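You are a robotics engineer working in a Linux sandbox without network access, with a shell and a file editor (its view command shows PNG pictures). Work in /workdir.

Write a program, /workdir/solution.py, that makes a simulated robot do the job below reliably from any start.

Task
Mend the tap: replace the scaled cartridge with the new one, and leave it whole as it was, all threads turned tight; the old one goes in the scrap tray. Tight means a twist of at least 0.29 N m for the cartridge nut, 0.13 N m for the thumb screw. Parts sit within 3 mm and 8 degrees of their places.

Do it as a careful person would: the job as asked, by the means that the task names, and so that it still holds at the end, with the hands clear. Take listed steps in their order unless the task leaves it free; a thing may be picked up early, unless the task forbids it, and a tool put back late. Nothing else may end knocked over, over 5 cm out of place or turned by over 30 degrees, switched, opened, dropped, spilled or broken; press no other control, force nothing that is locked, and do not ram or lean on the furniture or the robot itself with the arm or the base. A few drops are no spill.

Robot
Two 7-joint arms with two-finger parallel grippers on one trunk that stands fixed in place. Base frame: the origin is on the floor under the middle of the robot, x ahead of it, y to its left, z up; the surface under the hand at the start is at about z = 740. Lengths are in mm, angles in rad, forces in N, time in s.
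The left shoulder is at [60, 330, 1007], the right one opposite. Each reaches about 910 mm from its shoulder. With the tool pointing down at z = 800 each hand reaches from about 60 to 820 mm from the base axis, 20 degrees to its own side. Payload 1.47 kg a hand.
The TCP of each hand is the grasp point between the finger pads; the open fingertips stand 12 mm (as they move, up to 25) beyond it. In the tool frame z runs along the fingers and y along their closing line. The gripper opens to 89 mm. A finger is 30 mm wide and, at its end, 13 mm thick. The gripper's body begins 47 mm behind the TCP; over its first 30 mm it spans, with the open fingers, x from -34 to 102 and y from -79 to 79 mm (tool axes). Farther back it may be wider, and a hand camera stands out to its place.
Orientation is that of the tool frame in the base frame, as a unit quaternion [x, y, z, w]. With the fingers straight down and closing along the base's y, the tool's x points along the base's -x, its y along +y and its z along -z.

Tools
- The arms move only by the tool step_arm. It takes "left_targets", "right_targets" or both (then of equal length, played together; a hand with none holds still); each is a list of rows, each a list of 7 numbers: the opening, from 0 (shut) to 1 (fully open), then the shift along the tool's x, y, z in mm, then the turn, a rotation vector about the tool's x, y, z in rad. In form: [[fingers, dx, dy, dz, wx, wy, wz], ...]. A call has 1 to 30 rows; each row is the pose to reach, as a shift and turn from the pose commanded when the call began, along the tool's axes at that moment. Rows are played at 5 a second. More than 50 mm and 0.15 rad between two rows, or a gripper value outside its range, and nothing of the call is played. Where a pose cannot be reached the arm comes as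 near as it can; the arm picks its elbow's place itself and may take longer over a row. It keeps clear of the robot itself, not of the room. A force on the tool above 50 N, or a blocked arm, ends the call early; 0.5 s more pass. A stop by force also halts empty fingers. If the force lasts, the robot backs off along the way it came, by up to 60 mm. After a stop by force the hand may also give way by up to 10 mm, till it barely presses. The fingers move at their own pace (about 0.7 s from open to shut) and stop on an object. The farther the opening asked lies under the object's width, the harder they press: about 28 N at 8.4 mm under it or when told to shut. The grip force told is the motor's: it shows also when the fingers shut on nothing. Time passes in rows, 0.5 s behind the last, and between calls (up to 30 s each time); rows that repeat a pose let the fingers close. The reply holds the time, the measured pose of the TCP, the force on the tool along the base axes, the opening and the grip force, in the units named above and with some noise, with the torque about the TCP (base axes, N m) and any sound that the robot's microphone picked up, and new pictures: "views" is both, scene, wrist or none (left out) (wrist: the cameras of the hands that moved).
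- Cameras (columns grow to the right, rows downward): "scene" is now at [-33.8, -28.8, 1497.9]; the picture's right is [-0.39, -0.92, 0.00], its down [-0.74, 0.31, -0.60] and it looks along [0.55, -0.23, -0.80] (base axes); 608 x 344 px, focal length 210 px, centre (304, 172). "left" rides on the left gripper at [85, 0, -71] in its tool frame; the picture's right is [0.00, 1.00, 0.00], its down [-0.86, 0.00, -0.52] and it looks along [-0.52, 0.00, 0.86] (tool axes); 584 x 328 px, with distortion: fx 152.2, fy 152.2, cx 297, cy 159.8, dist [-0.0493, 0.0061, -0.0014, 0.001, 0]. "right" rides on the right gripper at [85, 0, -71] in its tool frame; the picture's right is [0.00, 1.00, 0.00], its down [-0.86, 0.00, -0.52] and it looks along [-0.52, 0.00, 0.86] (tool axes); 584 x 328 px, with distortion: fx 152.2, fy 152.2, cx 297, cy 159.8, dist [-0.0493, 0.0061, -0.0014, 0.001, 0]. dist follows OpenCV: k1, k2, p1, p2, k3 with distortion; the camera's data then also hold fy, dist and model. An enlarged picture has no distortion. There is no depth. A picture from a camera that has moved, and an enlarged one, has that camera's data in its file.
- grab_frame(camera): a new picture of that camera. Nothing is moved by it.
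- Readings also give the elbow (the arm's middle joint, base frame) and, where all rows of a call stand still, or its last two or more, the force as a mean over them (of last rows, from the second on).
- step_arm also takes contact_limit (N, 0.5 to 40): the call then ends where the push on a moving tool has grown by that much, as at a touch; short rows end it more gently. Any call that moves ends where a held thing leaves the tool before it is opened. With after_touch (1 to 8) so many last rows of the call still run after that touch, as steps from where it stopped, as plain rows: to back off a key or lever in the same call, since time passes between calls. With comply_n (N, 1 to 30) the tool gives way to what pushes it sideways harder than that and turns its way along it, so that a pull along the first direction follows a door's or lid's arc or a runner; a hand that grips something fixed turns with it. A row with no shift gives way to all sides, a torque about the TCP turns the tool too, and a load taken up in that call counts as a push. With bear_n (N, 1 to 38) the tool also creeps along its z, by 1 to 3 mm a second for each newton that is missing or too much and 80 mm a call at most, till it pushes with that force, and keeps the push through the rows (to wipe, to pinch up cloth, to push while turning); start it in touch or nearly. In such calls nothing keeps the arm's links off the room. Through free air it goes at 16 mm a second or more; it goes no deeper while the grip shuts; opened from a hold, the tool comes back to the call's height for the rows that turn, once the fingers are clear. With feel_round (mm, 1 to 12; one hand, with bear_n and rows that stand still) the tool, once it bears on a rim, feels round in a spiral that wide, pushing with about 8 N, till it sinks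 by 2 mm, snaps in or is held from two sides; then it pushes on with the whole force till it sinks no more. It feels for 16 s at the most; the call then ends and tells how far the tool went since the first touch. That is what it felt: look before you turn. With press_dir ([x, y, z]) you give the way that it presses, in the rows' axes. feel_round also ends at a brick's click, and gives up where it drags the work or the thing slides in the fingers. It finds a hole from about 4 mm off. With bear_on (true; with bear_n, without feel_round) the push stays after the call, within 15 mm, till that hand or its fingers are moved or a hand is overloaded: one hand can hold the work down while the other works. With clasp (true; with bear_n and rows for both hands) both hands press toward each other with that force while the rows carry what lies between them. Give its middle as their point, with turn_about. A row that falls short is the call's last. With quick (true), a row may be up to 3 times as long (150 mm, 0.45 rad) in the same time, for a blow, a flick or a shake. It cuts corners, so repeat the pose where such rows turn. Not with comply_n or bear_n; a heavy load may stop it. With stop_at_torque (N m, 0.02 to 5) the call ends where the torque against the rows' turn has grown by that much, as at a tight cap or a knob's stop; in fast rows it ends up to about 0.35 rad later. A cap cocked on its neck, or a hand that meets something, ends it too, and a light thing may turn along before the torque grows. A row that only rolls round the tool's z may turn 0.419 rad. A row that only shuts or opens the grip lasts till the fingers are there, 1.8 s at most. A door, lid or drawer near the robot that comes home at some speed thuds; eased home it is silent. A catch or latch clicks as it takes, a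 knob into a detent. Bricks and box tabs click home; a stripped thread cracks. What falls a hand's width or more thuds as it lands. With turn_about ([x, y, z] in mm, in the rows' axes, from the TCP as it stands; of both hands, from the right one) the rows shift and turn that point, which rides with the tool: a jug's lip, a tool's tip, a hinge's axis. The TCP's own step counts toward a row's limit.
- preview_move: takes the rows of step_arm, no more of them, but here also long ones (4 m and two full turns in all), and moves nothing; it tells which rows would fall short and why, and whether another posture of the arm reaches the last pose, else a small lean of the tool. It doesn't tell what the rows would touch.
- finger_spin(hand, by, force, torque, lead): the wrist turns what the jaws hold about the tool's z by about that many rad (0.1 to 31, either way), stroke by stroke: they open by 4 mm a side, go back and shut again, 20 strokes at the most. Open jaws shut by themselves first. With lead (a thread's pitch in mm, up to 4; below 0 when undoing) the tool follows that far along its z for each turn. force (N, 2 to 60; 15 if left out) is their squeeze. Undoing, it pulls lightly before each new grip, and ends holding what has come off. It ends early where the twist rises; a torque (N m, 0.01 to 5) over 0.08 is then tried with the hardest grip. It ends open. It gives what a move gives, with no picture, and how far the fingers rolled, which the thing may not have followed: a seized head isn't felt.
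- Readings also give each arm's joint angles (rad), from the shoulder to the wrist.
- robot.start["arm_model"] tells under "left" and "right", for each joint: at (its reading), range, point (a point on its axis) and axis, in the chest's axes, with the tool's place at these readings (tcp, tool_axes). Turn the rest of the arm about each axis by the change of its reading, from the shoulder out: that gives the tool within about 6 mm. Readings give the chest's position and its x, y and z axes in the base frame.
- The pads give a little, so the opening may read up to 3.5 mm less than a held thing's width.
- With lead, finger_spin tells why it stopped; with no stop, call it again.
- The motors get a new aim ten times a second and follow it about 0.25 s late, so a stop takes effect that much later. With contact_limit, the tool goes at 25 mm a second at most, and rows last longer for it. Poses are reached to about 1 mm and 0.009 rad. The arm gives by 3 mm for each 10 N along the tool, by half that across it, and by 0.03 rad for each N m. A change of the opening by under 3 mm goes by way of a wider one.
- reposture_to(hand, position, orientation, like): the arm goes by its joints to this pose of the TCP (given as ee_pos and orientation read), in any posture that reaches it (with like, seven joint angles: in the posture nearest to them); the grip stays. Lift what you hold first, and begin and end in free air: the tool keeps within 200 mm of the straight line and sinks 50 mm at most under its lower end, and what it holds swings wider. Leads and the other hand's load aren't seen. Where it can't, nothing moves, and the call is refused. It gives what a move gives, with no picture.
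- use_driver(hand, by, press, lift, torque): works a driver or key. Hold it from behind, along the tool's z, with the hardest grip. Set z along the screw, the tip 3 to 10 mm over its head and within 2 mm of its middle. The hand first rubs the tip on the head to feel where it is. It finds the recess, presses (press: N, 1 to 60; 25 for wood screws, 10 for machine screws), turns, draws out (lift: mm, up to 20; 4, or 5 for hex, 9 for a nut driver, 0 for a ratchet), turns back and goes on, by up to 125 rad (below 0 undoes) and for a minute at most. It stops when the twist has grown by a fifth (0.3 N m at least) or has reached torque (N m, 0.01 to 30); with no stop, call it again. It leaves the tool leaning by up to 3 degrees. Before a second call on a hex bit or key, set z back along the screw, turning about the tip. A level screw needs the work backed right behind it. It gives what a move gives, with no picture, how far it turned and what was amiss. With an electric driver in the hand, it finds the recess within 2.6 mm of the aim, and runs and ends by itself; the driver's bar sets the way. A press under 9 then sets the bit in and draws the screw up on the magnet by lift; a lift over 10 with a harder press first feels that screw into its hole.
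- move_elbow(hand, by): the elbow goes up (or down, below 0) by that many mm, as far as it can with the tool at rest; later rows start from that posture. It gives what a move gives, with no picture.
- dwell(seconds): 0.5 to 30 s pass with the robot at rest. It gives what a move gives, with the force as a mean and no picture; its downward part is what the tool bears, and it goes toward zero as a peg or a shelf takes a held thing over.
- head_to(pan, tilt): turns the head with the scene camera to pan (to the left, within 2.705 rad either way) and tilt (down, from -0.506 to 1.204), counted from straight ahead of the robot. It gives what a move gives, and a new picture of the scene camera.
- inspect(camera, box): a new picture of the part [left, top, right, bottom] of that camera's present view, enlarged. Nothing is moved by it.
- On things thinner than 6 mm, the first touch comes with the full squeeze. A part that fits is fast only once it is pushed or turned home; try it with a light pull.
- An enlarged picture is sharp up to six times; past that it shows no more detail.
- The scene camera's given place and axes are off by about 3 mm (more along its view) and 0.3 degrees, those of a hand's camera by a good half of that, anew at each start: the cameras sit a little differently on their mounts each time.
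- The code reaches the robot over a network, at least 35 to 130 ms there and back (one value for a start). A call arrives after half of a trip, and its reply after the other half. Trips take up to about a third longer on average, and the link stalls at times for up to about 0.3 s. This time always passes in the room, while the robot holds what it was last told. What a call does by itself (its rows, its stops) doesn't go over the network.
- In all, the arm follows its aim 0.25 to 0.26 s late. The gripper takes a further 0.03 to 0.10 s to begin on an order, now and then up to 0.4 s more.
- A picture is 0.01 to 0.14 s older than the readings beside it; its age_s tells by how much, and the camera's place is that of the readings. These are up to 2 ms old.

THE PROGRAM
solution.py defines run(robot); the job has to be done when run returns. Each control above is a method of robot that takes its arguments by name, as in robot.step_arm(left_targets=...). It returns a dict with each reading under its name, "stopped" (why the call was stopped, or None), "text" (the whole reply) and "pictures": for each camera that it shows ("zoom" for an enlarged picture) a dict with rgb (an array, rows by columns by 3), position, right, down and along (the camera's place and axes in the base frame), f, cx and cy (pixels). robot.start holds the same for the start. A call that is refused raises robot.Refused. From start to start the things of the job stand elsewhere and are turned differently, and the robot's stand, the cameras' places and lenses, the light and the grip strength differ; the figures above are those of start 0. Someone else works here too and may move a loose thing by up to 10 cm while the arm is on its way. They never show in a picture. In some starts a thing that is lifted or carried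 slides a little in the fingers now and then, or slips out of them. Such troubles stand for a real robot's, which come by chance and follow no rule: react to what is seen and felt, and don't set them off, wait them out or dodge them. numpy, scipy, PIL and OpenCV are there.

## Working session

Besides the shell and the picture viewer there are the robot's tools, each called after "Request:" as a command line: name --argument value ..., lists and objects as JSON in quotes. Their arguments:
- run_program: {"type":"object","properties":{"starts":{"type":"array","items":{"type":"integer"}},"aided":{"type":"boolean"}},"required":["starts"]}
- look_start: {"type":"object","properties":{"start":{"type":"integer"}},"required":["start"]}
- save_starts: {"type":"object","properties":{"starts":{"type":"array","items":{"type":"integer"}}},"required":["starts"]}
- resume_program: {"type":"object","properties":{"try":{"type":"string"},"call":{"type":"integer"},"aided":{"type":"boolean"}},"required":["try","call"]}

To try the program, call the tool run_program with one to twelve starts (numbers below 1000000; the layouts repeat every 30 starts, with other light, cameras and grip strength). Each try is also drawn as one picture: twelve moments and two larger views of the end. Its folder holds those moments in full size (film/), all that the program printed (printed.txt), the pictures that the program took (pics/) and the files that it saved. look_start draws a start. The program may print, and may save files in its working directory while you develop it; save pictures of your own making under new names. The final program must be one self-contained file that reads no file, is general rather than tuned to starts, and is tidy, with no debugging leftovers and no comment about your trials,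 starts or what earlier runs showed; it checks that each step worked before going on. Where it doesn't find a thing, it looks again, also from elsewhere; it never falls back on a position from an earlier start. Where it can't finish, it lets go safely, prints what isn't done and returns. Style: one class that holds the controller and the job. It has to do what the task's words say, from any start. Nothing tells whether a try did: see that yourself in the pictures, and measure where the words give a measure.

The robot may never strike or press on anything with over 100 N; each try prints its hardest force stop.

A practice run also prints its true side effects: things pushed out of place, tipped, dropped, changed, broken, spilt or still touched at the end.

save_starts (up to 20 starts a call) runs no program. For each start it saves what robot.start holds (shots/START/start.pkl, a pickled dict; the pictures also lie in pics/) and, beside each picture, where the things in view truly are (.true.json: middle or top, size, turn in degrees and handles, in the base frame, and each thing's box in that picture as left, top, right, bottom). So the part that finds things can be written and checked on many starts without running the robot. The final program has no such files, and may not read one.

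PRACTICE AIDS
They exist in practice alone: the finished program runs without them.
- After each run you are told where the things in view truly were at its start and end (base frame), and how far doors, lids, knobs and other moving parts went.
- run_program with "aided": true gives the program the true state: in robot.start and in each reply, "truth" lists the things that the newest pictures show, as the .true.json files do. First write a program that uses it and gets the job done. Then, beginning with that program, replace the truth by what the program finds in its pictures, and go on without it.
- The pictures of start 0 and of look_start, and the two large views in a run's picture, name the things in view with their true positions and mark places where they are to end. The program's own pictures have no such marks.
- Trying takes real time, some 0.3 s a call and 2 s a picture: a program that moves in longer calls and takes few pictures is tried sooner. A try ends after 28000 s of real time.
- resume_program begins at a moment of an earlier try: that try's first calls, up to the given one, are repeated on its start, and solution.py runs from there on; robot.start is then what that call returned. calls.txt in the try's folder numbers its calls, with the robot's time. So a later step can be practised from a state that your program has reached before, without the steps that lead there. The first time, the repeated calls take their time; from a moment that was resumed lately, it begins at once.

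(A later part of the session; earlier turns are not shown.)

```bash
cd /workdir; sed -n 1,520p src/40_job.py
```

```text
# ---------------------------------------------------------------- the job

def part(label, seat, width, tips, waist, entry, loose=0.0, pitch=0.0, tight=0.0, angles=None):
    """What the hands need to know of a part.

    seat: its height over the table when home; tips, waist: how far over its underside the fingertips
    end when it stands, and where they take it when it lies; entry, loose: how far over its seat it
    meets a narrow fit, and is let go; angles: where the camera may be, counted from its key or arm.
    """
    return SimpleNamespace(label=label, seat=seat, width=width, tips=tips, waist=waist, entry=entry,
                           loose=loose, pitch=pitch, tight=tight, angles=angles)


KEYED = (0, 0.3, -0.25, 0.6, PI, PI + 0.35, PI - 0.35, PI + 0.7, PI - 0.7)
ALL_ROUND = tuple(sorted(np.arange(-11, 13) * PI / 12, key=abs))
PARTS = {
    "screw": part("thumb screw", 129.0, 22.0, 15.0, 18.5, 13.0, loose=3.2, pitch=0.8, tight=0.13),
    "lever": part("lever", 125.0, 39.0, 2.5, 8.5, 16.0, angles=(0, 0.3, -0.25, PI, PI + 0.3, PI - 0.3)),
    "dome": part("cover dome", 88.0, 50.0, 8.0, 21.0, 26.0, loose=10.0, angles=ALL_ROUND),
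    "nut": part("cartridge nut", 92.0, 45.0, 3.5, 14.0, 16.0, loose=4.6, pitch=1.5, tight=0.29),
    "old": part("old cartridge", 75.0, 34.0, 28.0, 26.0, 26.0),
    "new": part("new cartridge", 75.0, 34.0, 23.0, 26.0, 26.0, loose=3.0, angles=KEYED),
}
COLOURS = {"new": "blue", "tray": "red", "board": "wood"}
SIDES = {"left": 1, "right": -1}
WRIST = np.array([0.0, 0.0, -247.0])
FOREARM = grid_on((-40, -55, -65), (300, 55, -20), 22)
ROUGH_TABLE_HEIGHT = 740.0
ROLL_LIMIT = 2.8
LONGEST_STRETCH = 647.0
CONVINCING, SURE = 0.33, 0.39
STEEPEST = 1.12
PAD_POINTS = [(x, depth) for x in (0, 3, -3, 5.5, -5.5, 8, 11) for depth in (13, 10, 7, 5, 3.5)]


def angle_in(grasp):
    """The angle between a held part's axis and the back of the hand."""
    return lean((grasp[0], -grasp[1]))


def tool_at_rest(name, grasp, point, yaw, slant):
    """The pose of the tool that rests a part on a point, with its axis leaning by slant."""
    axes = turn_z(yaw) @ FINGERS_DOWN
    tilt = tilt_to(axes @ grasp[1][:, 2])
    axes = turn(-tilt * (1 - slant / max(np.linalg.norm(tilt), 1e-9))) @ axes
    return chain(resting(name, point, axes @ grasp[1]), inverse(grasp))


def overhang(name, grasp, slant):
    """How far over a surface a part has to be let go for the hand to stay clear of that surface."""
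    tool = tool_at_rest(name, grasp, np.zeros(3), 0.0, slant)
    return max(0.0, 1.5 - place(tool, hand_points(round(PARTS[name].width)))[:, 2].min())


class TapMender:
    """Takes the tap apart from the top, swaps the cartridge and builds it up again.

    The left hand does the work and the right one takes the old cartridge to the tray. Each part is measured
    before it is gripped, in the fingers and after it is let go; a step that fails is begun again from what is seen.
    """

    def __init__(self, robot):
        self.robot, self.state = robot, dict(robot.start)
        self.aims, self.openings, self.lenses, self.mounts, self.shoulders = {}, {}, {}, {}, {}
        for hand in SIDES:
            self.hand = hand
            picture = robot.start["pictures"][hand]
            self.aims[hand], self.openings[hand] = self.stance(), FULL_OPENING
            lens = self.lenses[hand] = lens_of(picture)
            lens.camera = chain(inverse(self.tool()), (picture["position"], camera_axes(picture)))
            lens.balance = balance_of(picture)
            self.mounts[hand] = np.r_[lens.camera[0], 0, 0, 0]
            self.shoulders[hand] = np.add(self.state["chest position"], np.dot(
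                robot.start["arm_model"][hand]["point"][0], self.state["chest axes"]))
        self.trust = dict.fromkeys(SIDES, 1)
        self.table = ROUGH_TABLE_HEIGHT
        self.poses, self.last_seen, self.fallen = {}, {}, set()
        self.stations, self.references = [], []
        self.grid = self.mat = self.on_table = None
        self.held = self.grasp = None
        self.misses, self.dice = 0, np.random.default_rng(0)

    # ------------------------------------------------------------ the arms

    def call(self, control, **arguments):
        reply = getattr(self.robot, control)(**arguments)
        self.state.update(reply)
        return reply

    def reading(self, name):
        return self.state[f"{self.hand}_{name}"]

    def tool(self):
        return np.array(self.reading("ee_pos"), float), Rotation.from_quat(self.reading("orientation")).as_matrix()

    def stance(self):
        """The measured stance; the last joint tells in which turn its yaw lies."""
        tool = self.tool()
        roll = SIDES[self.hand] * (PI + self.reading("joint angles")[6])
        return stance_of(tool, bearing(tool[0] - self.reading("elbow")) + roll)

    def middle_yaw(self, point):
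        return bearing(point - self.shoulders[self.hand]) + SIDES[self.hand] * PI

    def stance_for(self, pose):
        return stance_of(pose, self.middle_yaw(pose[0]))

    def stretch(self, pose):
        """How far the wrist is from the shoulder."""
        wrist = local(pose, self.shoulders[self.hand]) - WRIST
        return float(np.hypot(np.hypot(*wrist[:2]) - 76, wrist[2]))

    def reaches(self, pose):
        roll = self.stance_for(pose)[5] - self.middle_yaw(pose[0])
        body = [np.zeros(3), *(shoulder for hand, shoulder in self.shoulders.items() if hand != self.hand)]
        return (130 < self.stretch(pose) < LONGEST_STRETCH and abs(roll) < ROLL_LIMIT - 0.04
                and all(apart(place(pose, WRIST), point) > 190 for point in body))

    def within_reach(self, pose, lowest):
        while self.stretch(pose) > LONGEST_STRETCH and pose[0][2] > lowest + 2:
            pose = raised(pose, -2)
        return pose

    def rows(self, stances):
        start = pose_of(self.aims[self.hand])
        return [[float(value) for value in (min(self.openings[self.hand] / FULL_OPENING, 1), *local(start, stance[:3]),
                                            *turn_of(start[1].T @ pose_of(stance)[1]))] for stance in stances]

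    def follow(self, wanted, broke_off):
        """Keep track of the commanded stance, from which all rows count. The readings scatter about it."""
        aim, actual = wanted.copy(), self.stance()
        moved = np.linalg.norm(wanted[:3] - self.aims[self.hand][:3]) > 3
        actual[:3] -= np.multiply(self.reading("ft_force"), [0.15, 0.15, 0.3])
        if broke_off or np.linalg.norm(actual[:3] - aim[:3]) > 4:
            along = slice(0, 3) if apart(actual, aim) > 1.8 else slice(2, 3)
            aim[along], self.trust[self.hand] = actual[along], 1
        elif moved and np.linalg.norm(self.reading("ft_force")) < 2.5:
            self.trust[self.hand] = min(self.trust[self.hand] + 1, 4)
            aim += (self.stance() - aim) / self.trust[self.hand]
        if np.abs(actual[3:] - aim[3:]).max() > 0.03:
            aim[3:] = actual[3:]
        self.aims[self.hand] = aim

    def play(self, stances, **guards):
        """Go through the stances. Tells whether a guard ended the move; any other stop is a failure."""
        for first in range(0, len(stances), 30):
            batch = stances[first:first + 30]
            targets = {f"{self.hand}_targets": self.rows(batch)}
            stopped = self.call("step_arm", views="none", **targets, **guards)["stopped"]
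            self.follow(batch[-1], stopped or "bear_n" in guards)
            if self.held and (self.reading("width") < 3 or "left the tool" in (stopped or "")):
                self.lose_part()
            if stopped and not guards:
                raise RuntimeError(f"the {self.hand} arm was stopped: {stopped}")
            if stopped:
                return True
            exact = (self.held or "contact_limit" in guards) and "bear_n" not in guards
            if exact and np.linalg.norm(self.tool()[0] - batch[-1][:3]) > 14:
                raise RuntimeError(f"the {self.hand} arm does not reach")
        return False

    def lose_part(self):
        name, self.held = self.held, None
        self.last_seen[name] = place(self.tool(), self.grasp[0])
        self.fallen.add(name)
        raise RuntimeError(f"the {PARTS[name].label} slipped out of the fingers")

    def move(self, pose, stride=40, hold=0, **guards):
        stances = between(self.aims[self.hand], stance_of(pose, self.aims[self.hand][5]), stride)
        return self.play(stances + stances[-1:] * hold, **guards)

    def shift(self, up=0.0, roll=0.0, stride=40, hold=0, **guards):
        stances = between(self.aims[self.hand], self.aims[self.hand] + [0, 0, up, 0, 0, roll], stride)
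        return self.play(stances + stances[-1:] * hold, **guards)

    def grip(self, opening):
        self.openings[self.hand] = min(opening, FULL_OPENING)
        self.shift()

    def gap(self, points, ignore=()):
        """How far points are from the known things. A part that is missing may stand high on the tap."""
        least = 60.0
        perched = [(SHAPES[name], raised(self.seat(name), 22)) for name in self.missing() if name not in ignore]
        for solid, pose in self.things(*ignore) + perched:
            near = points[np.linalg.norm(points - place(pose, solid.middle), axis=1) < solid.size + least]
            least = distance_to(solid, local(pose, near)).min(initial=least)
        return least

    def missing(self):
        return [name for name in PARTS if name in self.last_seen and name not in self.poses and name != self.held]

    def forearm(self, tool):
        """Points on the forearm's underside, at the lowest that it may lie; none while the wrist is high."""
        wrist = place(tool, WRIST)
        toward = self.shoulders[self.hand] - wrist
        axes = turn_z(bearing(toward)) @ turn_y(-np.arcsin(toward[2] / np.linalg.norm(toward)))
        return place((wrist, axes), FOREARM if wrist[2] < self.table + 235 else FOREARM[:0])

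    def clearance(self, tool, opening=None, ignore=(), empty=False):
        """How far the hand, and what it holds, is from the things and the table, where a missing part may stand."""
        points = hand_points(round(self.reading("width") if opening is None else opening))
        if self.held and not empty:
            points = np.concatenate([points, place(self.grasp, SHAPES[self.held].points[::2])])
        points = np.concatenate([place(tool, points), self.forearm(tool)])
        return min(self.gap(points, ignore), points[:, 2].min() - self.table - 75 * bool(self.missing()))

    def way_to(self, pose):
        """Stances that lead up, across and down to a pose, clear of what is in the way. A held part stays low."""
        def over(stance, height):
            return np.r_[self.within_reach((at(stance, height), pose_of(stance)[1]), stance[2])[0], stance[3:]]

        def clear_height(one, other, least, margins):
            return next((height for margin in margins for height in np.arange(least, least + 200, 7)
                         if all(self.clearance(pose_of(stance), width) > margin
                                for stance in between(over(one, height), over(other, height), 15))), least + 200)

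        width = self.reading("width") if self.held else self.openings[self.hand]
        start, goal = self.aims[self.hand].copy(), self.stance_for(pose)
        low, high = sorted((start, goal), key=lambda stance: stance[2])
        spare, rolled = 0.14 * apart(low, high) / 40 + 0.3, low.copy()
        rolled[5] = np.clip(np.clip(low[5], high[5] - spare, high[5] + spare),
                            *(self.middle_yaw(low[:3]) + np.array([-ROLL_LIMIT, ROLL_LIMIT])))
        hang = max(25.0, place(self.grasp, SHAPES[self.held].points)[:, 2].max()) + 55 if self.held else 115
        far = apart(low, high) > 50
        least = max(high[2], self.table + hang * far)
        rolling = clear_height(low, rolled, low[2] if self.held else least, [7])
        crossing = clear_height(rolled, high, max(rolling, least), [20, 7] if self.held and far else [7])
        corners = [low, over(low, rolling), over(rolled, rolling), over(rolled, crossing), over(high, crossing), high]
        corners = corners if low is start else corners[::-1]
        return [stance for one, other in zip(corners, corners[1:]) if np.abs(one - other).max() > 0.01
                for stance in between(one, other, 30 if self.held else 45)] + [goal]

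    def travel(self, pose, opening=None):
        if opening is not None:
            self.openings[self.hand] = min(opening, FULL_OPENING)
        twist = abs(self.reading("joint angles")[2])
        if twist > 2.4 and apart(self.tool()[0], pose[0]) > 50 if self.held else twist > 1.0:
            self.unwind()
        self.play(self.way_to(pose))

    def unwind(self):
        """Bring the arm back to its middle posture, high over the table, where the upper arm stands upright."""
        shoulder = self.shoulders[self.hand]
        direction = bearing(self.aims[self.hand][:3] - shoulder)
        point = at(shoulder + level(direction) * 430, self.table + 310)
        self.play(self.way_to((point, turn_z(self.middle_yaw(point)) @ FINGERS_DOWN)))
        self.call("move_elbow", hand=self.hand, by=300)
        posture = [-SIDES[self.hand] * direction, 0, 0, 1.85, 0, 1.3, 0]
        with suppress(self.robot.Refused):
            self.call("reposture_to", hand=self.hand, position=self.reading("ee_pos"),
                      orientation=self.reading("orientation"), like=posture)
        self.follow(self.stance(), True)

    def use(self, hand):
        """Work with this hand from now on; the other one draws back to its own side."""
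        if hand != self.hand:
            self.stand_by()
            self.hand = hand

    def stand_by(self):
        side = SIDES[self.hand]
        self.travel((at(self.shoulders[self.hand] + [270, side * 110, 0], self.table + 360),
                     turn_z(side * 0.95) @ FINGERS_DOWN), FULL_OPENING)

    # ------------------------------------------------------------ looking

    def things(self, *but):
        return [(SHAPES[name], pose) for name, pose in self.poses.items() if name not in but]

    def held_thing(self):
        return [(SHAPES[self.held], chain(self.tool(), self.grasp))] if self.held else []

    def picture(self, centre, half):
        """An enlarged view about a pixel of the hand's camera, half as many pixels to each side."""
        lens = self.lenses[self.hand]
        half = np.minimum(half * lens.size / lens.size[1], lens.size / 2)
        centre = np.clip(centre, half, lens.size - half)
        reply = self.robot.inspect(camera=self.hand, box=[int(x) for x in (*(centre - half), *(centre + half))])
        return make_view(reply["pictures"]["zoom"], self.tool(), self.reading("width"), self.mounts[self.hand],
                         lens.balance)

    def look(self, point, radius):
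        lens, point = self.lenses[self.hand], local(self.tool(), point)
        return self.picture(project(lens, point), max(radius / pixel_size(lens, point), 24))

    def overview(self, station):
        hand, position, yaw = station
        self.use(hand)
        self.travel(self.within_reach((position, turn_z(yaw) @ FINGERS_DOWN), self.table + 200),
                    None if self.held else FULL_OPENING)
        lens = self.lenses[hand]
        return self.picture(lens.centre - [0, 0.17 * lens.focal], 0.55 * lens.focal)

    def find_tap(self):
        """Find the tap roughly, by its plate, from above the table. A weak fit needs a second view that agrees."""
        fits = []
        for y in (60, -50, 240, 150):
            station = ("left", np.array([360.0, y, self.table + 410]), 0.0 if y < 200 else 0.4)
            view = self.overview(station)
            poses = [(np.array([520.0, y - 60, self.table]), turn_z(PI + angle)) for angle in np.arange(-3, 4) * 0.15]
            shifts = level_grid(np.arange(-230, 231, 7), np.arange(-330, 331, 7)).reshape(-1, 3)
            pose, score = spot_standing(view, SHAPES["body"], poses, shifts, count=8)
            confirmed = any(apart(pose[0], other[0]) < 12 and min(score, its) > CONVINCING for other, its in fits)
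            if score > 0.5 or confirmed:
                self.poses["body"] = pose
                self.poses.update({name: self.seat(name) for name in PARTS if name != "new"})
                self.stations, self.references = [station], [view]
                return
            fits.append((pose, score))
        raise RuntimeError("the tap was not found")

    def put_tap(self, pose):
        """Give the tap a new pose; the parts on it go along."""
        change = chain(pose, inverse(self.poses["body"]))
        self.poses.update({name: chain(change, its) for name, its in self.poses.items() if self.on_tap(its[0])})
        self.poses["body"], self.table = pose, pose[0][2]

    def watch_tap(self):
        """Look whether the tap still stands where it was measured, and measure it anew if it doesn't."""
        tap = self.poses["body"]
        self.use("left")
        view = self.overview(("left", tap[0] + UP * 270, self.middle_yaw(tap[0])))
        pose, score = spot_standing(view, SHAPES["body"], [spun(tap, angle) for angle in np.arange(-3, 4) * 0.15],
                                    level_shifts(126, 6), count=4)
        if score > CONVINCING and np.abs(place(pose, BOLTS) - place(tap, BOLTS)).max() > 1.8:
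            self.put_tap(pose)
            self.calibrate("left", [(-2.0, 0), (0, 0), (2.0, 0)], (3, 3, 0.01, 0.03), 0.01)

    def seat(self, name):
        return raised(self.poses["body"], PARTS[name].seat)

    def calibrate(self, hand, looks, tap_doubt, mount_doubt):
        """Look at the tap from several sides and solve for its pose and for the camera's mount together.

        looks: (yaw from the wrist's middle, tilt toward the shoulder); tap_doubt: how far off the tap's
        x, y, z and yaw may be; mount_doubt: how far off the camera's place may be.
        """
        self.use(hand)
        tap, given, views = self.poses["body"], self.mounts[hand], []
        top = place(self.seat("screw"), UP * 25)
        for roll, tilt in looks:
            up = np.cos(tilt) * UP + np.sin(tilt) * level(bearing(self.shoulders[hand] - top))
            axes = turn(tilt_to(up)) @ turn_z(self.middle_yaw(top) + roll) @ FINGERS_DOWN
            self.travel((top + 42 * up, axes), FULL_OPENING)
            views.append(self.look(top - UP * 60, 105))

        def unpack(x):
            for view in views:
                remount(view, given + x[:6])
            return tap[0] + x[6:9], turn_z(x[9]) @ tap[1]

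        def misfit(x):
            pose = unpack(x)
            return np.concatenate([(project(view, place(pose, points)) - pixels).ravel() * weight
                                   for view, points, pixels, weight in marks] + [x / spread])

        spread, x = np.r_[np.repeat([mount_doubt, mount_doubt / 500], 3), tap_doubt], np.zeros(10)
        features = [("body", BOLTS, 1.0)]
        if "screw" in self.poses and self.on_tap(self.poses["screw"][0]):
            features.append(("screw", UP[None] * 24, 2.5))
        for reach in (18, 3, 1):
            self.put_tap(unpack(x))
            marks = []
            for view in views:
                for name, points, weight in features:
                    pose, score = spot([view], SHAPES[name], [self.poses[name]], level_shifts(reach, 1),
                                       (3, 3, 0, 0, 0, 0.03 * (name == "body")), self.things(name, "old"))
                    points = points[in_sight(view, place(pose, points), self.things(name))]
                    if score > CONVINCING and len(points):
                        marks.append((view, local(self.poses["body"], place(self.poses[name], points)),
                                      project(view, place(pose, points)), weight))
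            if len(marks) <= len(views) * len(features) / 2:
                raise RuntimeError("the tap could not be measured")
            x = least_squares(misfit, x, x_scale=spread, loss="soft_l1").x
        self.put_tap(unpack(x))
        self.mounts[hand] = given + x[:6]
        for station, view in zip(self.stations, self.references):
            if station[0] == hand:
                remount(view, self.mounts[hand])

    def note_station(self, hand, ahead, aside, height, yaw):
        self.stations.append((hand, self.poses["body"][0] + [ahead, aside, height], yaw))
        self.references.append(self.overview(self.stations[-1]))

    def survey(self):
        """Find the tap and what stands about it, and keep pictures of the table to compare with later."""
        self.poses.clear()
        for hand in ("left", "right"):
            self.hand = hand
            self.stand_by()
            self.call("move_elbow", hand=hand, by=300)
        self.hand = "left"
        self.find_tap()
        self.find_leaflet()
        self.calibrate("left", [(-2.4, 0), (-1.3, 0.35), (0, 0), (1.3, 0.35), (2.0, 0)], (10, 10, 10, 0.1), 2)
        self.note_station("left", -20, 20, 300, PI)
        self.note_station("left", -130, 300, 380, 0.75)
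        self.calibrate("right", [(2.2, 0), (0.6, 0), (-1.0, 0)], (0.1, 0.1, 0.1, 0.001), 2)
        self.note_station("right", -130, -230, 380, -0.6)
        tap = self.poses["body"][0]
        self.grid = level_grid(tap[0] + np.arange(-330, 261, 3), tap[1] + np.arange(-540, 721, 3), self.table)
        greens = [seen_from_above(view, colour_map(view, "green"), self.grid) for view in self.references]
        self.mat = np.max(greens, axis=0) > 0.5
        corners = cv2.findNonZero(cv2.erode(self.mat.astype(np.uint8), np.ones((7, 7))))
        self.on_table = cv2.fillConvexPoly(np.zeros(self.mat.shape, np.float32), cv2.convexHull(corners), 1.0)
        for name in ("tray", "board"):
            guesses = [fit for view in self.references for fit in self.candidates(name, view)]
            if guesses:
                self.poses[name] = best_of(guesses)[0]

    def find_leaflet(self):
        poses = [chain(self.poses["body"], (np.array([-140.0, -30, 0]), turn_z(angle) @ turn_y(-LEAFLET_LEAN)))
                 for angle in np.arange(-4, 5) * 0.05]
        shifts = level_grid(np.arange(-80, 81, 6), np.arange(-170, 171, 6)).reshape(-1, 3)
        pose, score = spot_standing(self.references[0], SHAPES["leaflet"], poses, shifts, self.things())
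        if score > CONVINCING:
            self.poses["leaflet"] = pose

    def floors_near(self, name, point):
        """The heights at which a thing may rest near a point."""
        if name not in PARTS:
            return {self.table}
        if self.on_tap(point):
            return {self.seat(name)[0][2] + height for height in (PARTS[name].loose / 2, PARTS[name].entry)}
        floors = np.full(6, self.table)
        for other, (low, high), top in (("board", BOARD, 14.0), ("body", PLATE, PLATE[1][2]), ("tray", TRAY, 4.0)):
            if other in self.poses:
                around = local(self.poses[other], [point + level(angle) * 20 for angle in range(6)])[:, :2]
                floors[np.all((around > low[:2]) & (around < high[:2]), axis=1)] += top
        return set(floors)

    def rests_near(self, name, view, point, reach):
        """The best fit of a thing that rests, any way up, near where the view shows a point."""
        solid, eye, poses = SHAPES[name], view.camera[0], []
        for floor in self.floors_near(name, point):
            for pose in ways_to_rest(name, at(point, floor)):
                centre = place(pose, solid.middle)
                seen_at = eye + (point - eye) * (centre[2] - eye[2]) / (point[2] - eye[2])
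                poses.append((pose[0] + seen_at - centre, pose[1]))
        step, tilt, count = (2.5, 0.1, 6) if name in PARTS else (reach / 8, 0, 3)
        return spot([view], solid, poses, level_shifts(reach, step), (10, 10, 0.3, tilt, tilt, 0.2),
                    self.things(name), count=count)

    def candidates(self, name, view, earlier=None):
        """Fits of a thing, the best first, at the places where its colour shows or the table has changed."""
        solid, grid = SHAPES[name], self.grid + UP * 18
        size = 0.8 * (min(solid.size, 30) if name in PARTS else solid.size)
        if name in COLOURS:
            points = peaks(seen_from_above(view, colour_map(view, COLOURS[name]), grid) * self.on_table, grid, size, 3)
        else:
            known = [place(pose, SHAPES[other].points) for other in PARTS
                     for pose in (self.seat(other), self.poses.get(other)) if pose]
            known = project(view, np.concatenate(known))
            points = [point for point in peaks(changes(view, earlier, grid) * self.on_table, grid, size, 12)
                      if np.linalg.norm(known - project(view, point), axis=1).min() * pixel_size(view, point) > 8][:5]
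        fits = [self.rests_near(name, self.look(point, solid.size + 45) if name in PARTS else view, point,
                                max(0.5 * solid.size, 18)) for point in points]
        return sorted((fit for fit in fits if fit[1] > 0.8 * CONVINCING), key=lambda fit: -fit[1])

    def search(self, name):
        """Yield places where a thing may be, from one station after the other."""
        order = list(zip(self.stations, self.references))
        if name in self.last_seen:
            order.sort(key=lambda entry: apart(entry[0][1] + level(entry[0][2]) * 100, self.last_seen[name]))
        for station, earlier in order:
            if not self.held or station[0] == self.hand:
                for pose, _ in self.candidates(name, self.overview(station), earlier)[:2]:
                    yield pose

    def hand_for(self, name, point):
        """The left hand, or for the old cartridge the right, unless only the other one reaches."""
        first, second = ("right", "left") if name == "old" else ("left", "right")
        return first if apart(point, self.shoulders[first]) < max(705, apart(point, self.shoulders[second])) else second

    def look_at(self, name, pose, yaw=None, shun=()):
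        """Hold the camera over a thing, on a side from which it shows well, and take a picture."""
        solid, others = SHAPES[name], self.things(name)
        points, choices = place(pose, solid.points), []
        above = at(middle_of(name, pose), points[:, 2].max() + 42)
        wish = self.aims[self.hand][5] if yaw is None else self.middle_yaw(above) + wrap(yaw - self.middle_yaw(above))
        for angle in [wish, *(self.middle_yaw(above) + np.linspace(-2.6, 2.6, 9))]:
            tool = (above, turn_z(angle) @ FINGERS_DOWN)
            while self.clearance(tool, FULL_OPENING) < 12 and tool[0][2] < above[2] + 200:
                tool = raised(tool, 10)
            cost = (10 * (1 - unhidden(points, place(tool, self.mounts[self.hand][:3]), others).mean())
                    + 0.5 * abs(angle - wish) + 0.02 * (tool[0][2] - above[2]) + 100 * (not self.reaches(tool))
                    + sum(6 * max(0, 1.5 - abs(wrap(angle - stance_of(view.tool, 0)[5]))) for view in shun))
            choices.append((cost, tool))
        self.travel(min(choices, key=lambda choice: choice[0])[1], FULL_OPENING)
        return self.look(place(pose, solid.middle), solid.size + 25)

    def examine(self, name, guess):
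        """Measure a part near a guess; gives its pose and a score. One clear view will do for a part that stands
        where it was left. Any other counts as missing, and is measured from two sides."""
        solid, others, views = SHAPES[name], self.things(name), []
        self.use(self.hand_for(name, guess[0]))
        yaw = bearing(-guess[1][:, 0]) if PARTS[name].angles and lean(guess) < 0.45 else None
        angles, tilt = ((0, 0.1, -0.1), 0.04) if name == "lever" else ((0,), 0.01)
        for _ in range(3):
            views.insert(0, self.look_at(name, guess, yaw, shun=views))
            pose, score = spot(views[:1], solid, [spun(guess, angle) for angle in angles], level_shifts(14, 1),
                               (3, 3, 0.3, tilt, tilt, 0.1), others)
            as_left = name in self.poses and lean(guess) < 0.2 and apart(pose[0], guess[0]) < 4
            if not (as_left and 0.75 * CONVINCING < score <= SURE):
                break
        if not (as_left and score > SURE):
            self.poses.pop(name, None)
            anew = self.rests_near(name, views[0], place(guess, solid.middle), max(0.8 * solid.size, 20))
            pose, score = best_of([(pose, score), anew])
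            if score < 0.7 * CONVINCING:
                return pose, score
            views = [self.look_at(name, pose, shun=views[:1]), views[0]]
            pose, score = spot_any_way(views, name, pose, others)
            if lean(pose) < 0.07 and name != "lever":
                pose = refine(views, solid, righted(pose), (3, 3, 3, 0, 0, 0.1), others)[0]
            score *= self.could_rest(name, pose)
        while name == "new" and lean(pose) < 0.45 and score > CONVINCING:
            pose, clear = turn_to_key(views[::-1], pose, others)
            if clear > CONVINCING or len(views) > 3:
                break
```

```bash
cd /workdir; sed -n 520,860p src/40_job.py
```

```text
                break
            views.insert(0, self.look_at(name, pose, shun=views))
        return pose, score

    def could_rest(self, name, pose):
        """Whether a part may have this pose: not under its floor, not drawn on the leaflet and, unless it is
        upright, not deep in another thing."""
        points = place(pose, SHAPES[name].points)
        if "leaflet" in self.poses:
            ahead, aside, _ = local(self.poses["leaflet"], points.mean(0))
            if ahead < 12 and abs(aside) < LEAFLET[1][1]:
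                return False
        if lean(pose) < 0.6:
            return points[:, 2].min() > min(self.seat(name)[0][2], *self.floors_near(name, pose[0])) - 7
        floor = min(self.floors_near(name, at(pose[0], self.table)))
        return points[:, 2].min() > floor - 7 and self.gap(points, (name,)) > -12

    def on_tap(self, point):
        return apart(point, self.poses["body"][0]) < 40 and point[2] > self.table + 60

    def guesses(self, name):
        """Yield where to look for a part: where it was left, then on the tap, then all over the table.
        The lever may also hang on the stem by its hole, with its arm down on the spout."""
        if name in self.poses:
            self.last_seen[name] = self.poses[name][0]
            yield self.poses[name]
        if name in self.last_seen:
            self.watch_tap()
            yield raised(self.seat(name), PARTS[name].loose / 2)
            if name == "lever":
                yield chain(self.seat(name), LEVER_HOOKED)
        yield from self.search(name)

    def locate(self, name):
        best, best_score = None, CONVINCING
        for guess in self.guesses(name):
            pose, score = self.examine(name, guess)
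            if score > best_score:
                best, best_score = pose, score
            if score > SURE:
                break
        if best is None:
            raise RuntimeError(f"the {PARTS[name].label} was not found")
        self.poses[name] = best
        return best

    def in_hand(self):
        """Measure how the held part sits in the fingers; it may have slid down or swung about them."""
        solid, tool, others = SHAPES[self.held], self.tool(), self.things()
        expected = chain(tool, self.grasp)
        view = self.look(place(expected, solid.middle) - UP * 4, min(solid.size, 38) + 14)
        spin = 0.08 * (PARTS[self.held].angles is not None)
        pose, score = spot([view], solid, [expected], level_shifts(1.5, 0.5), (0.8, 0.6, 0.3, 0.005, 0.02, spin),
                           others, tool[1], count=2)
        pads = place(tool, UP * 15)
        swings = [turn(tool[1][:, 1] * angle) for angle in np.arange(-4, 5) * 0.1]
        poses = [(pads + swing @ (expected[0] - pads), swing @ expected[1]) for swing in swings]
        shifts = np.array([tool[1][:, 0] * x - UP * z for z in np.arange(-3, 26, 1.0) for x in np.arange(-4, 5, 1.0)])
        slid, slid_score = spot([view], solid, poses, shifts, (2, 0.6, 3, 0.01, 0.1, spin), others, tool[1], count=6)
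        if slid_score > score + 0.11:
            pose, score = slid, slid_score
        self.grasp = chain(inverse(tool), pose)
        return score

    # ------------------------------------------------------------ handling

    def slant_for(self, name, grasp):
        """How a part's axis is to lean when it is put down: upright if the hand can lean that far, else lying.
        A lever that was upside down is stood on the tip of its arm, past the point where it falls upright."""
        angle = angle_in(grasp)
        if angle < (STEEPEST if self.hand == "left" else 0.7):
            return 0.0
        if angle > PI / 2 + STEEPEST:
            return PI
        return angle - 1.3 if name == "lever" else PI / 2

    def grips_on_axis(self, name, pose):
        """Tool poses along the axis of a standing part; at a keyed part, those that the wrist can bring to its seat."""
        data, seat = PARTS[name], self.seat(name)
        if data.angles:
            roll_at_seat = bearing(-seat[1][:, 0]) - self.middle_yaw(seat[0])
            angles = [angle for angle in data.angles if abs(wrap(roll_at_seat + angle)) < ROLL_LIMIT]
        else:
            angles = np.add(ALL_ROUND, bearing(local(pose, pose[0] - level(self.aims[self.hand][5]))))
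        return [chain(pose, (UP * (data.tips + higher + tip_depth(data.width)), turn_z(angle) @ FACING))
                for higher in (0, 3, 6) for angle in angles]

    def grips_at_waist(self, name, pose, tilt, directions):
        """Tool poses that lean toward one of the directions; first those with which the part is best put down."""
        def tool(direction, x, depth):
            axes = turn_z(direction) @ turn_y(tilt) @ FACING
            return place(pose, UP * data.waist) - axes @ [x, 0, tip_depth(data.width) - depth], axes

        def merit(entry):
            grasp = chain(inverse(tool(directions[0], *entry)), pose)
            return min(15 - abs(entry[0]), entry[1]) - overhang(name, grasp, self.slant_for(name, grasp))

        data = PARTS[name]
        return [tool(direction, *entry) for entry in sorted(PAD_POINTS, key=merit, reverse=True)
                for direction in directions]

    def ways_to_grip(self, name, pose):
        """Lists of tool poses that hold a part, the best first. The left hand takes one that doesn't stand with
        a lean toward its top, so that it can be stood up. The later lists serve to get a part out of a tight place."""
        flat = not 0.45 < lean(pose) < 2.8
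        if name == "lever" and abs(pose[1][2, 1]) > 0.35:
            return
        if flat:
            directions = [bearing(-pose[1][:, 0])] if name == "lever" else list(np.arange(12) * PI / 6)
        else:
            directions = [bearing(pose[1][:, 2])]
        opposite = [] if len(directions) > 1 else [directions[0] + PI]
        if lean(pose) < 0.45:
            yield self.grips_on_axis(name, pose)
        elif self.hand == "left" and name != "old":
            yield self.grips_at_waist(name, pose, 0.6, directions) + self.grips_at_waist(name, pose, 0.48, directions)
        if lean(pose) >= 0.45:
            yield self.grips_at_waist(name, pose, 0.0, directions + opposite)
        if name == "lever" and flat:
            height = place(pose, SHAPES[name].points)[:, 2].min() + PARTS[name].tips + tip_depth(PARTS[name].width)
            yield [(at(place(pose, [x, 0, 0]), height), turn_z(direction) @ FACING)
                   for x in (42, 54, 66, 78) for direction in directions + opposite]
        yield self.grips_at_waist(name, pose, 0.6, directions + opposite)

    def grip_for(self, name, pose, *ignore):
        """The best pose of the tool at a part that leaves the fingers room, and how much wider they may open."""
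        width = PARTS[name].width
        for tools in self.ways_to_grip(name, pose):
            tools = [tool for tool in tools if self.reaches(tool)]
            for margin, play in ((2.5, 16), (1.2, 16), (1.2, 8), (-0.5, 6)):
                shut = 0.0 if self.on_tap(pose[0]) else margin
                for tool in tools:
                    if all(self.clearance((place(tool, -UP * back), tool[1]), width + gap, (name, *ignore)) > least
                           for back, gap, least in ((0, 0, shut), (0, play, margin), (25, play, margin))):
                        return tool, play
        return None, None

    def nudge(self, name, pose):
        """Push a part into the open with the shut fingers, which lean if they must; a lever on edge is pushed over."""
        def path(way, depth, roll, tilt):
            upper = points[points[:, 2] > top - depth - 2] - centre
            behind = (upper[np.abs(upper @ np.cross(UP, way)) < 20] @ way).min(initial=0) - 19
            axes = turn(tilt) @ turn_z(bearing(way) + roll) @ FINGERS_DOWN
            tips = at(centre + way * behind, top - depth + 12 * np.linalg.norm(tilt))
            return [(tips + way * far - axes[:, 2] * tip_depth(0), axes) for far in (0, 16, 32, 48)]

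        def merit(choice):
            way, depth = choice[:2]
            if not all(self.reaches(tool) and self.clearance(tool, 0, (name,)) > 1 for tool in path(*choice)):
                return -np.inf
            rooms = [min(self.gap(points + way * far + UP * 3, (name,)), 25) for far in (8, 22, 44)]
            far_out = max(apart(centre + way * 44, self.shoulders[self.hand]) - 630, 0)
            return (sum(rooms) + 12 * min(*rooms, 0) + depth - far_out + 80 * on_edge * way @ pose[1][:, 2]
                    + self.dice.uniform(0, 12))

        points, centre = place(pose, SHAPES[name].points), place(pose, UP * PARTS[name].waist)
        top, on_edge = points[:, 2].max(), name == "lever" and 0.45 < lean(pose) < 2.7
        fits = []
        for tilts in ([np.zeros(3)], [0.6 * level(angle) for angle in np.arange(6) * PI / 3]):
            fits += [(choice, merit(choice)) for choice in product(
                map(level, np.arange(24) * PI / 12), (13, 8.5, 5), np.arange(4) * PI / 2, tilts)]
            choice, score = best_of(fits)
            if score > 40:
                break
        if score > -np.inf:
            start, *_, end = path(*choice)
            self.travel((place(start, -UP * 20), start[1]), 0)
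            if not self.move(start, stride=5, contact_limit=3):
                self.move(end, stride=3, contact_limit=6)
                self.poses[name] = pose[0] + 0.9 * at(self.tool()[0] - start[0], 0), pose[1]
            self.draw_back(45)

    def make_room(self, name, pose):
        """Move away a loose part that is in the fingers' way; if there is none, push the part into the open."""
        for other in ("lever", "dome", "nut", "new"):
            its = self.poses.get(other)
            if (other != name and its and apart(its[0], pose[0]) < 130 and not self.on_tap(its[0])
                    and self.grip_for(other, its)[0] and self.grip_for(name, pose, other)[0]):
                self.take(other, self.locate(other))
                return self.park()
        self.nudge(name, pose)

    def pick_up(self, name, pose):
        data = PARTS[name]
        tool, play = self.grip_for(name, pose)
        self.misses += 1
        if tool is None or (self.misses > 2 and not self.on_tap(pose[0])):
            self.misses = 0
            (self.nudge if tool else self.make_room)(name, pose)
            raise RuntimeError(f"the fingers had no room at the {data.label}")
        inner = local(tool, place(pose, SHAPES[name].points))
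        inner = inner[np.abs(inner[:, 0]) < 20]
        before = place(tool, -UP * (tip_depth(data.width) - inner[:, 2].min() + 8)), tool[1]
        self.travel(before, data.width + play)
        if self.move(tool, stride=5, contact_limit=5):
            self.shift(up=2.5)
        grasp = chain(inverse(self.tool()), pose)
        self.grip(0)
        if not min(data.width, np.ptp(inner[:, 1])) - 5 < self.reading("width") < data.width + 4.5:
            raise RuntimeError(f"the fingers did not close on the {data.label}")
        self.hold(name, grasp)
        start = raised(pose_of(self.aims[self.hand]), 3)
        end = None if self.on_tap(pose[0]) else self.way_out(start)
        if end:
            self.move(start)
            self.move(end, stride=5, contact_limit=8)

    def hold(self, name, grasp):
        """Note a part as held; the fingers have centred it and set its axis square to their closing line."""
        centre = middle_of(name, grasp) * [1, 0, 1]
        axis = grasp[1][:, 2] * [1, 0, 1]
        axes = turn(np.cross(grasp[1][:, 2], axis / np.linalg.norm(axis))) @ grasp[1]
        self.held, self.grasp = name, (centre - axes[:, 2] * SHAPES[name].middle[2], axes)
        self.poses.pop(name, None)
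        self.fallen.discard(name)
        self.misses = 0

    def way_out(self, tool):
        """Where something overhangs the held part: the nearest level shift of the tool from which it can go up."""
        def clear(shifts):
            return all(self.clearance((tool[0] + shift, tool[1])) > least for shift in shifts)

        least, rise = min(self.clearance(tool), 2) - 1, UP * np.arange(0, 80, 8)[:, None]
        if clear(rise):
            return None
        shifts = (level(angle) * far for far in (16, 28, 40, 55, 70) for angle in np.arange(12) * PI / 6)
        return next(((tool[0] + shift, tool[1]) for shift in shifts
                     if clear(np.linspace(0, 1, 8)[:, None] * shift) and clear(0.85 * shift + rise)), None)

    def clear_over(self, tool, least):
        """The lowest pose straight over this one, by least or more, at which the hand and its part are clear."""
        poses = [raised(tool, height) for height in np.arange(least, 95, 2.0)]
        return next((pose for pose in poses if self.clearance(pose) > 8), poses[-1])

    def lift(self):
        if self.move(self.clear_over(pose_of(self.aims[self.hand]), 15), stride=6, contact_limit=35):
            raise RuntimeError(f"the {PARTS[self.held].label} is stuck")

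    def let_go(self):
        """Open the fingers and draw back; the part stays where it is."""
        name, tool = self.held, self.tool()
        pose = self.poses[name] = chain(tool, self.grasp)
        self.held = None
        self.move((tool[0] + UP * 0.3, pose_of(self.aims[self.hand])[1]))
        self.grip(PARTS[name].width + 14)
        self.draw_back(tip_depth(PARTS[name].width) - local(tool, place(pose, SHAPES[name].points))[:, 2].min() + 8)

    def draw_back(self, distance):
        tool = pose_of(self.aims[self.hand])
        self.move(self.within_reach((place(tool, -UP * distance), tool[1]), tool[0][2]), stride=20)

    def hand_pose(self, point, yaw, slant=0.0):
        return raised(tool_at_rest(self.held, self.grasp, point, yaw, slant), overhang(self.held, self.grasp, slant))

    def yaw_at(self, point, slant, hover, margin, ignore=(), regrip=False):
        """A yaw with which the hand can rest its part on a point, if need be to grip it anew, or None."""
        middle = self.middle_yaw(point)
        steep = abs(angle_in(self.grasp) - slant) > 0.4
        wish = middle if steep else self.aims[self.hand][5]
        for yaw in sorted(middle + np.linspace(-2.6, 2.6, 15), key=lambda yaw: abs(yaw - wish)):
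            tool = raised(self.hand_pose(point, yaw, slant), hover)
            if (self.reaches(tool) and not (steep and (self.stretch(tool) < 300 or abs(yaw - middle) > 1.9))
                    and self.clearance(tool, PARTS[self.held].width + 14, ignore) > margin
                    and (not regrip or self.could_regrip(resting(self.held, point, tool[1] @ self.grasp[1])))):
                return yaw
        return None

    def could_regrip(self, pose):
        """Whether the hand would get its best grip on the held part if that lay so, or a little turned."""
        origin, axes = raised(next(self.ways_to_grip(self.held, pose))[0], 20)
        tools = [(origin, turn_z(angle) @ axes) for angle in (-0.4, 0, 0.4)]
        opening = PARTS[self.held].width + 16
        return all(self.reaches(tool) and self.clearance(tool, opening, empty=True) > 8 for tool in tools)

    def free_spots(self, name):
        """Points on the bare mat with room for a part and the fingers, the nearest to the tap first."""
        bare, cell = self.mat.astype(np.uint8), apart(self.grid[0, 0], self.grid[0, 1])
        for solid, pose in self.things("leaflet"):
            corners = (place(pose, solid.extremes)[:, :2] - self.grid[0, 0, :2]) / cell
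            cv2.fillConvexPoly(bare, cv2.convexHull(corners.astype(np.int32)), 0)
        room = cv2.distanceTransform(np.pad(bare, 1), cv2.DIST_L2, 5)[1:-1:5, 1:-1:5].ravel() * cell
        points, need = self.grid[::5, ::5].reshape(-1, 3), 52
        owner = self.shoulders["right" if name == "old" else "left"]
        offsets = points - self.poses["body"][0]
        cost = (np.linalg.norm(offsets, axis=1) + 3 * np.maximum(70 - room, 0)
                + 2 * np.maximum(-170 - offsets[:, 0], 0) + 4 * np.maximum(offsets[:, 0], 0))
        return [points[i] for i in np.argsort(cost) if room[i] > need and 250 < apart(points[i], owner) < 690]

    def is_bare(self, points):
        """Whether the mat shows at these points, as far as they are in sight."""
        view = self.look(points.mean(0), 90)
        points = points[in_sight(view, points, self.things() + self.held_thing())]
        return len(points) < 10 or lookup(colour_map(view, "green"), project(view, points)).mean() > 0.8

    def set_down(self, point, yaw, slant=0.0):
        self.travel(raised(self.hand_pose(point, yaw, slant), 22))
        self.in_hand()
        tool = self.hand_pose(point, yaw, slant)
        self.move(raised(tool, 12), stride=10, contact_limit=4)
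        self.move(raised(tool, -30), stride=3, contact_limit=2.5)
        name = self.held
        self.let_go()
        axes = self.poses[name][1] @ turn_y(0.1 * (name == "lever"))
        self.poses[name] = resting(name, point, axes)

    def park(self):
        """Put the held part down: the screw in its socket, the old cartridge in the tray, else on the mat."""
        slant = self.slant_for(self.held, self.grasp)
        if self.held == "screw" and slant == 0 and self.hand == "left":
            self.put_in_socket()
        elif self.held == "old" and self.hand == "right":
            self.put_in_tray(slant)
        else:
            self.put_on_mat(slant)

    def put_on_mat(self, slant):
        tried = []
        for point in self.free_spots(self.held):
            if any(apart(point, other) < 35 for other in tried):
                continue
            tried.append(point)
            yaw = self.yaw_at(point, slant, 14, 10, regrip=slant >= PI / 2 and self.held != "old")
            if yaw is not None:
                self.travel(raised(self.hand_pose(point, yaw, slant), 50))
                if self.is_bare(point + level_shifts(40, 5)):
                    return self.set_down(point, yaw, slant)
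        raise RuntimeError(f"there is no free place for the {PARTS[self.held].label}")

    def find_tray(self):
        self.last_seen["tray"] = self.poses.get("tray", self.poses["body"])[0]
        pose = next(self.search("tray"), None)
        if pose is None:
            raise RuntimeError("the scrap tray was not found")
        self.poses["tray"] = pose

    def put_in_tray(self, slant):
        def aim():
            middle, shoulder = place(self.poses["tray"], UP * 4), self.shoulders[self.hand]
            return middle + level(bearing(shoulder - middle)) * np.clip(apart(shoulder, middle) - 680, 0, 22)

        for _ in range(3):
```

```bash
cd /workdir; sed -n 860,1150p src/40_job.py
```

```text
        for _ in range(3):
            yaws = (self.yaw_at(aim(), slant, 10, 4, ignore) for ignore in ((), ("tray",)))
            yaw = next((yaw for yaw in yaws if yaw is not None), None)
            if yaw is None:
                raise RuntimeError("the scrap tray is out of reach")
            self.travel(raised(self.hand_pose(aim(), yaw, slant), 55))
            view = self.look(aim(), 110)
            pose = spot([view], SHAPES["tray"], [self.poses["tray"]], level_shifts(24, 3), (10, 10, 0, 0, 0, 0.2),
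                        self.held_thing())[0]
            if colour_share(view, SHAPES["tray"], pose, self.held_thing()) > 0.8:
                self.poses["tray"] = pose
                return self.set_down(aim(), yaw, slant)
            self.find_tray()
        raise RuntimeError("the scrap tray does not show where it was seen")

    def lower_into(self, tool, entry, force):
        """Lower the held part along a vertical to a pose of the tool. Gives how far short of it the tool stopped."""
        if not self.move(raised(tool, entry + 2.5), stride=5, contact_limit=force):
            self.move(raised(tool, -4), stride=3, contact_limit=force)
        return self.tool()[0][2] - tool[0][2]

    def fit_socket(self, view, guess):
        return spot([view], SHAPES["socket"], [guess], level_shifts(14, 1), (3, 3, 0.2, 0, 0, 0),
                    self.things("socket", "screw"))

    def find_socket(self):
        """Find the kit board, and the screw's socket at one of its ends."""
        for board in self.search("board"):
            self.poses["board"] = board
            guesses = [(place(spun(board, angle), SOCKET_ON_BOARD), np.eye(3)) for angle in (0, PI)]
            pose, score = best_of(self.fit_socket(self.look(guess[0], 40), guess) for guess in guesses)
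            if score > SURE:
                self.poses["socket"] = pose
                return
        raise RuntimeError("the socket for the thumb screw was not found")

    def socket_in_place(self):
        """Measure the socket from close by. Where the held screw hides it, only the touch can tell."""
        socket = self.poses["socket"]
        view = self.look(socket[0] + UP * 12, 30)
        pose, score = self.fit_socket(view, socket)
        if score > CONVINCING:
            self.poses["socket"] = pose
        shown = in_sight(view, place(socket, SHAPES["socket"].points), self.held_thing()).mean()
        return score > CONVINCING or shown < 0.6

    def put_in_socket(self):
        """Stand the screw in its socket, and let go only when it has sunk in."""
        for attempt in range(12):
            yaw = self.yaw_at(self.poses["socket"][0] + UP * SCREW_IN_SOCKET, 0.0, 7, 2, ("socket",))
            if yaw is None:
                raise RuntimeError("there is no room for the hand at the socket")
            self.travel(raised(self.hand_pose(self.poses["socket"][0], yaw), 32))
            if not self.socket_in_place():
                self.find_socket()
                continue
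            self.in_hand()
            aside = level(2.4 * attempt) * 0.45 * np.sqrt(attempt)
            point = self.poses["socket"][0] + UP * SCREW_IN_SOCKET
            if self.lower_into(self.hand_pose(point + aside, yaw), 13, 3) < 7.5:
                self.let_go()
                self.poses["screw"] = point, np.eye(3)
                return
            self.shift(up=18, stride=10)
        raise RuntimeError("the thumb screw did not go into its socket")

    def take(self, name, pose):
        if self.on_tap(pose[0]) and PARTS[name].pitch and lean(pose) < 0.1:
            self.unscrew(name, pose[0][2] - self.seat(name)[0][2])
        else:
            self.pick_up(name, pose)
        self.lift()

    # ------------------------------------------------------------ threads

    def take_thread(self, name, height, way):
        """Shut the fingers on a threaded part with the wrist wound back; gives the stroke that it has that way."""
        data = PARTS[name]
        centre = place(self.seat(name), UP * (max(height, 0) + data.tips + tip_depth(data.width)))
        if apart(self.tool()[0], centre) > 4 or self.tool()[0][2] > centre[2] + 8:
            above = at(centre, self.seat(name)[0][2] + SHAPES[name].points[:, 2].max() + height + 32)
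            self.travel((above, turn_z(self.middle_yaw(centre) - way * 2.4) @ FINGERS_DOWN), data.width + 12)
            if self.move((centre, pose_of(self.aims[self.hand])[1]), stride=5, contact_limit=5):
                raise RuntimeError(f"something is in the way at the {data.label}")
        else:
            self.grip(data.width + 10)
        start = self.aims[self.hand]
        wound = np.r_[centre, 0, 0, start[5] - way * ROLL_LIMIT - self.reading("joint angles")[6]]
        self.play([np.r_[wound[:5], start[5]]] + between(np.r_[wound[:5], start[5]], wound, 40))
        self.grip(0)
        if abs(self.reading("width") - data.width + 1) > 4:
            raise RuntimeError(f"the fingers did not close on the {data.label}")
        return way * ROLL_LIMIT - self.reading("joint angles")[6]

    def unscrew(self, name, height):
        """Turn a part out, stroke by stroke. Once it is loose, a light pull takes it off where its thread ends."""
        data = PARTS[name]
        for _ in range(12):
            stroke = self.take_thread(name, height, 1)
            grasp = chain(inverse(self.tool()), raised(self.seat(name), height))
            rise, low = data.pitch * stroke / (2 * PI), self.aims[self.hand][2]
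            if height > 0.5:
                self.shift(up=2.5)
            self.shift(up=low + rise + 2.5 - self.aims[self.hand][2], roll=stroke, hold=2)
            if self.reading("mean force")[2] > -2.5:
                self.shift(up=3, hold=2)
                if self.reading("mean force")[2] > -2.5:
                    return self.hold(name, grasp)
            rise = min(rise, max(data.loose - height, 0))
            self.shift(up=low + rise - self.aims[self.hand][2])
            height += rise
        raise RuntimeError(f"the {data.label} does not come off")

    def pull_tight(self, name, height):
        """Turn on in small steps and measure the twist; tells whether it has got well over what counts as tight."""
        tight, twists = PARTS[name].tight, []
        self.take_thread(name, height, -1)
        for _ in range(20):
            self.shift(roll=-0.05)
            twists.append(self.reading("moment")[2])
            if sum(twist > 1.5 * tight + 0.04 for twist in twists) >= 3:
                return True
        return sorted(twists)[-3] > tight + 0.09 or np.mean(twists[-12:]) > tight + 0.025

    def screw_home(self, name):
        data = PARTS[name]
        height = data.loose
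        for count in range(11):
            stroke = self.take_thread(name, height, -1)
            yaw = self.aims[self.hand][5]
            stopped = self.shift(roll=stroke, bear_n=4, stop_at_torque=0.12 + 0.45 * data.tight)
            height = max(height + data.pitch * (self.aims[self.hand][5] - yaw) / (2 * PI), 0)
            self.shift(up=self.tool()[0][2] - self.aims[self.hand][2])
            if (stopped or count > 5) and self.pull_tight(name, height):
                self.grip(data.width + 14)
                return self.draw_back(25)
        raise RuntimeError(f"the {data.label} does not come tight")

    # ------------------------------------------------------------ the steps

    def prepare(self):
        """Make sure of the tray, the socket and the new cartridge before the tap is opened."""
        if "tray" not in self.poses:
            self.find_tray()
        if "socket" not in self.poses:
            self.find_socket()
        self.set_aside("new")

    def is_parked(self, name, pose):
        x, y, z = local(self.poses["tray"], middle_of(name, pose))
        in_tray = abs(x) < TRAY[1][0] - 5 and abs(y) < TRAY[1][1] - 5 and z < 42
        from_socket = apart(pose[0], self.poses["socket"][0])
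        if name == "old":
            return in_tray and name not in self.fallen
        if name == "screw":
            return from_socket < 6 and lean(pose) < 0.3
        return lean(pose) < 0.2 and not in_tray and from_socket > 36 and apart(pose[0], self.poses["body"][0]) > 90

    def set_aside(self, name):
        """Bring a part to its place off the tap, and see it there."""
        for _ in range(7):
            pose = self.locate(name)
            if self.is_parked(name, pose):
                return
            self.take(name, pose)
            self.park()
        raise RuntimeError(f"the {PARTS[name].label} does not stay where it is put")

    def scrap_old(self):
        self.find_tray()
        self.set_aside("old")

    def fetch(self, name):
        """Take a part upright into the left hand, standing it up or passing it over first."""
        for _ in range(7):
            pose = self.locate(name)
            self.take(name, pose)
            on_axis = lean(pose) < 0.45 and angle_in(self.grasp) < 0.25 and np.hypot(*self.grasp[0][:2]) < 8
            if on_axis and self.hand == "left":
                return
            self.park()
        raise RuntimeError(f"the {PARTS[name].label} could not be stood up")

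    def insert(self, name):
        """Lower the held part onto the tap until it has entered, feeling round where it lands on a rim."""
        data, seat = PARTS[name], self.seat(name)
        yaw = self.middle_yaw(seat[0]) + (2.4 if data.pitch else -2.2)

        def home():
            return chain(seat, inverse(self.grasp)) if data.angles else self.hand_pose(seat[0], yaw)

        for attempt in range(4):
            self.travel(self.clear_over(home(), data.entry + 10))
            self.in_hand()
            tool = chain(spun(seat, (0, 0, 0.05, -0.05)[attempt]), inverse(self.grasp)) if data.angles else home()
            short = self.lower_into(tool, data.entry, 5)
            if short > data.loose + 2.8:
                self.shift(hold=2, bear_n=8, feel_round=2 + attempt)
                short = self.tool()[0][2] - tool[0][2]
            if -3.3 < short < data.loose + 2.8:
                return
            self.lift()
        raise RuntimeError(f"the {data.label} does not go on")

    def sits(self, name):
        """Look whether a part sits home on the tap, straight and turned right; in doubt, from a second side too.
        The lever's arm may sag until the screw holds it."""
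        data, seat, views = PARTS[name], self.seat(name), []
        dips, tilt, play = ((0, 0.07), 0.04, 4.0) if name == "lever" else ((0,), 0.02, 2.2)
        while len(views) < 2:
            views.append(self.look_at(name, seat, bearing(-seat[1][:, 0]) if data.angles else None, shun=views))
            pose, score = spot(views, SHAPES[name], [(seat[0], seat[1] @ turn_y(dip)) for dip in dips],
                               np.arange(-2, data.entry + 4, 0.7)[:, None] * UP, (0.4, 0.4, 3, tilt, tilt, 0.1),
                               self.things(name), count=5)
            self.poses[name] = pose
            turned = abs(turn_of(pose[1] @ seat[1].T)[2]) if data.angles else 0
            if score > CONVINCING and abs(pose[0][2] - seat[0][2]) < play and lean(pose) < 0.12 and turned < 0.11:
                return True
        return False

    def put_on(self, name):
        data = PARTS[name]
        self.watch_tap()
        self.fetch(name)
        self.insert(name)
        if name == "dome":
            self.shift(hold=6, bear_n=24)
        self.let_go()
        if data.pitch:
            self.screw_home(name)
        if not self.sits(name):
            raise RuntimeError(f"the {data.label} does not sit right")

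    def fasten_lever(self):
        """Screw the lever down. If it has been pushed askew, or dragged along by the screw, it is fitted anew."""
        if not self.sits("lever"):
            self.set_aside("screw")
            self.put_on("lever")
        self.put_on("screw")
        self.watch_tap()
        if not self.sits("lever"):
            raise RuntimeError("the lever is askew under the screw")

    def lay_aside(self):
        """Rest the held part on the mat just as it is held."""
        for point in self.free_spots(self.held)[:1]:
            self.set_down(point, self.middle_yaw(point), angle_in(self.grasp))

    def touch_down(self):
        self.shift(up=self.table - self.tool()[0][2], stride=5, contact_limit=3)

    def make_safe(self):
        """After a failed step: put down what is held, open the fingers and draw back."""
        for actions in ((self.lift, self.park), (self.lift, self.lay_aside), (self.touch_down,), (self.let_go,)):
            with suppress(RuntimeError, self.robot.Refused):
                for action in actions if self.held else ():
                    action()
        with suppress(RuntimeError, self.robot.Refused):
            self.grip(max(self.reading("width") + 14, 30))
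            self.draw_back(40)

    def work(self):
        steps = [("survey the table", self.survey, ()), ("check the new cartridge", self.prepare, ())]
        steps += [(f"take off the {PARTS[name].label}", self.set_aside, (name,))
                  for name in ("screw", "lever", "dome", "nut")]
        steps += [("put the old cartridge in the scrap tray", self.scrap_old, ())]
        steps += [(f"fit the {PARTS[name].label}", self.put_on, (name,)) for name in ("new", "nut", "dome", "lever")]
        steps += [("fasten the lever with the thumb screw", self.fasten_lever, ())]
        for index, (title, step, arguments) in enumerate(steps):
            for _ in range(10):
                try:
                    step(*arguments)
                    break
                except (RuntimeError, self.robot.Refused) as trouble:
                    print(f"Trying to {title}: {trouble}.")
                    self.make_safe()
            else:
                print("Not done: " + "; ".join(title for title, _, _ in steps[index:]) + ".")
                break
        else:
            print("The tap is mended.")
        self.stand_by()


def run(robot):
    TapMender(robot).work()
```

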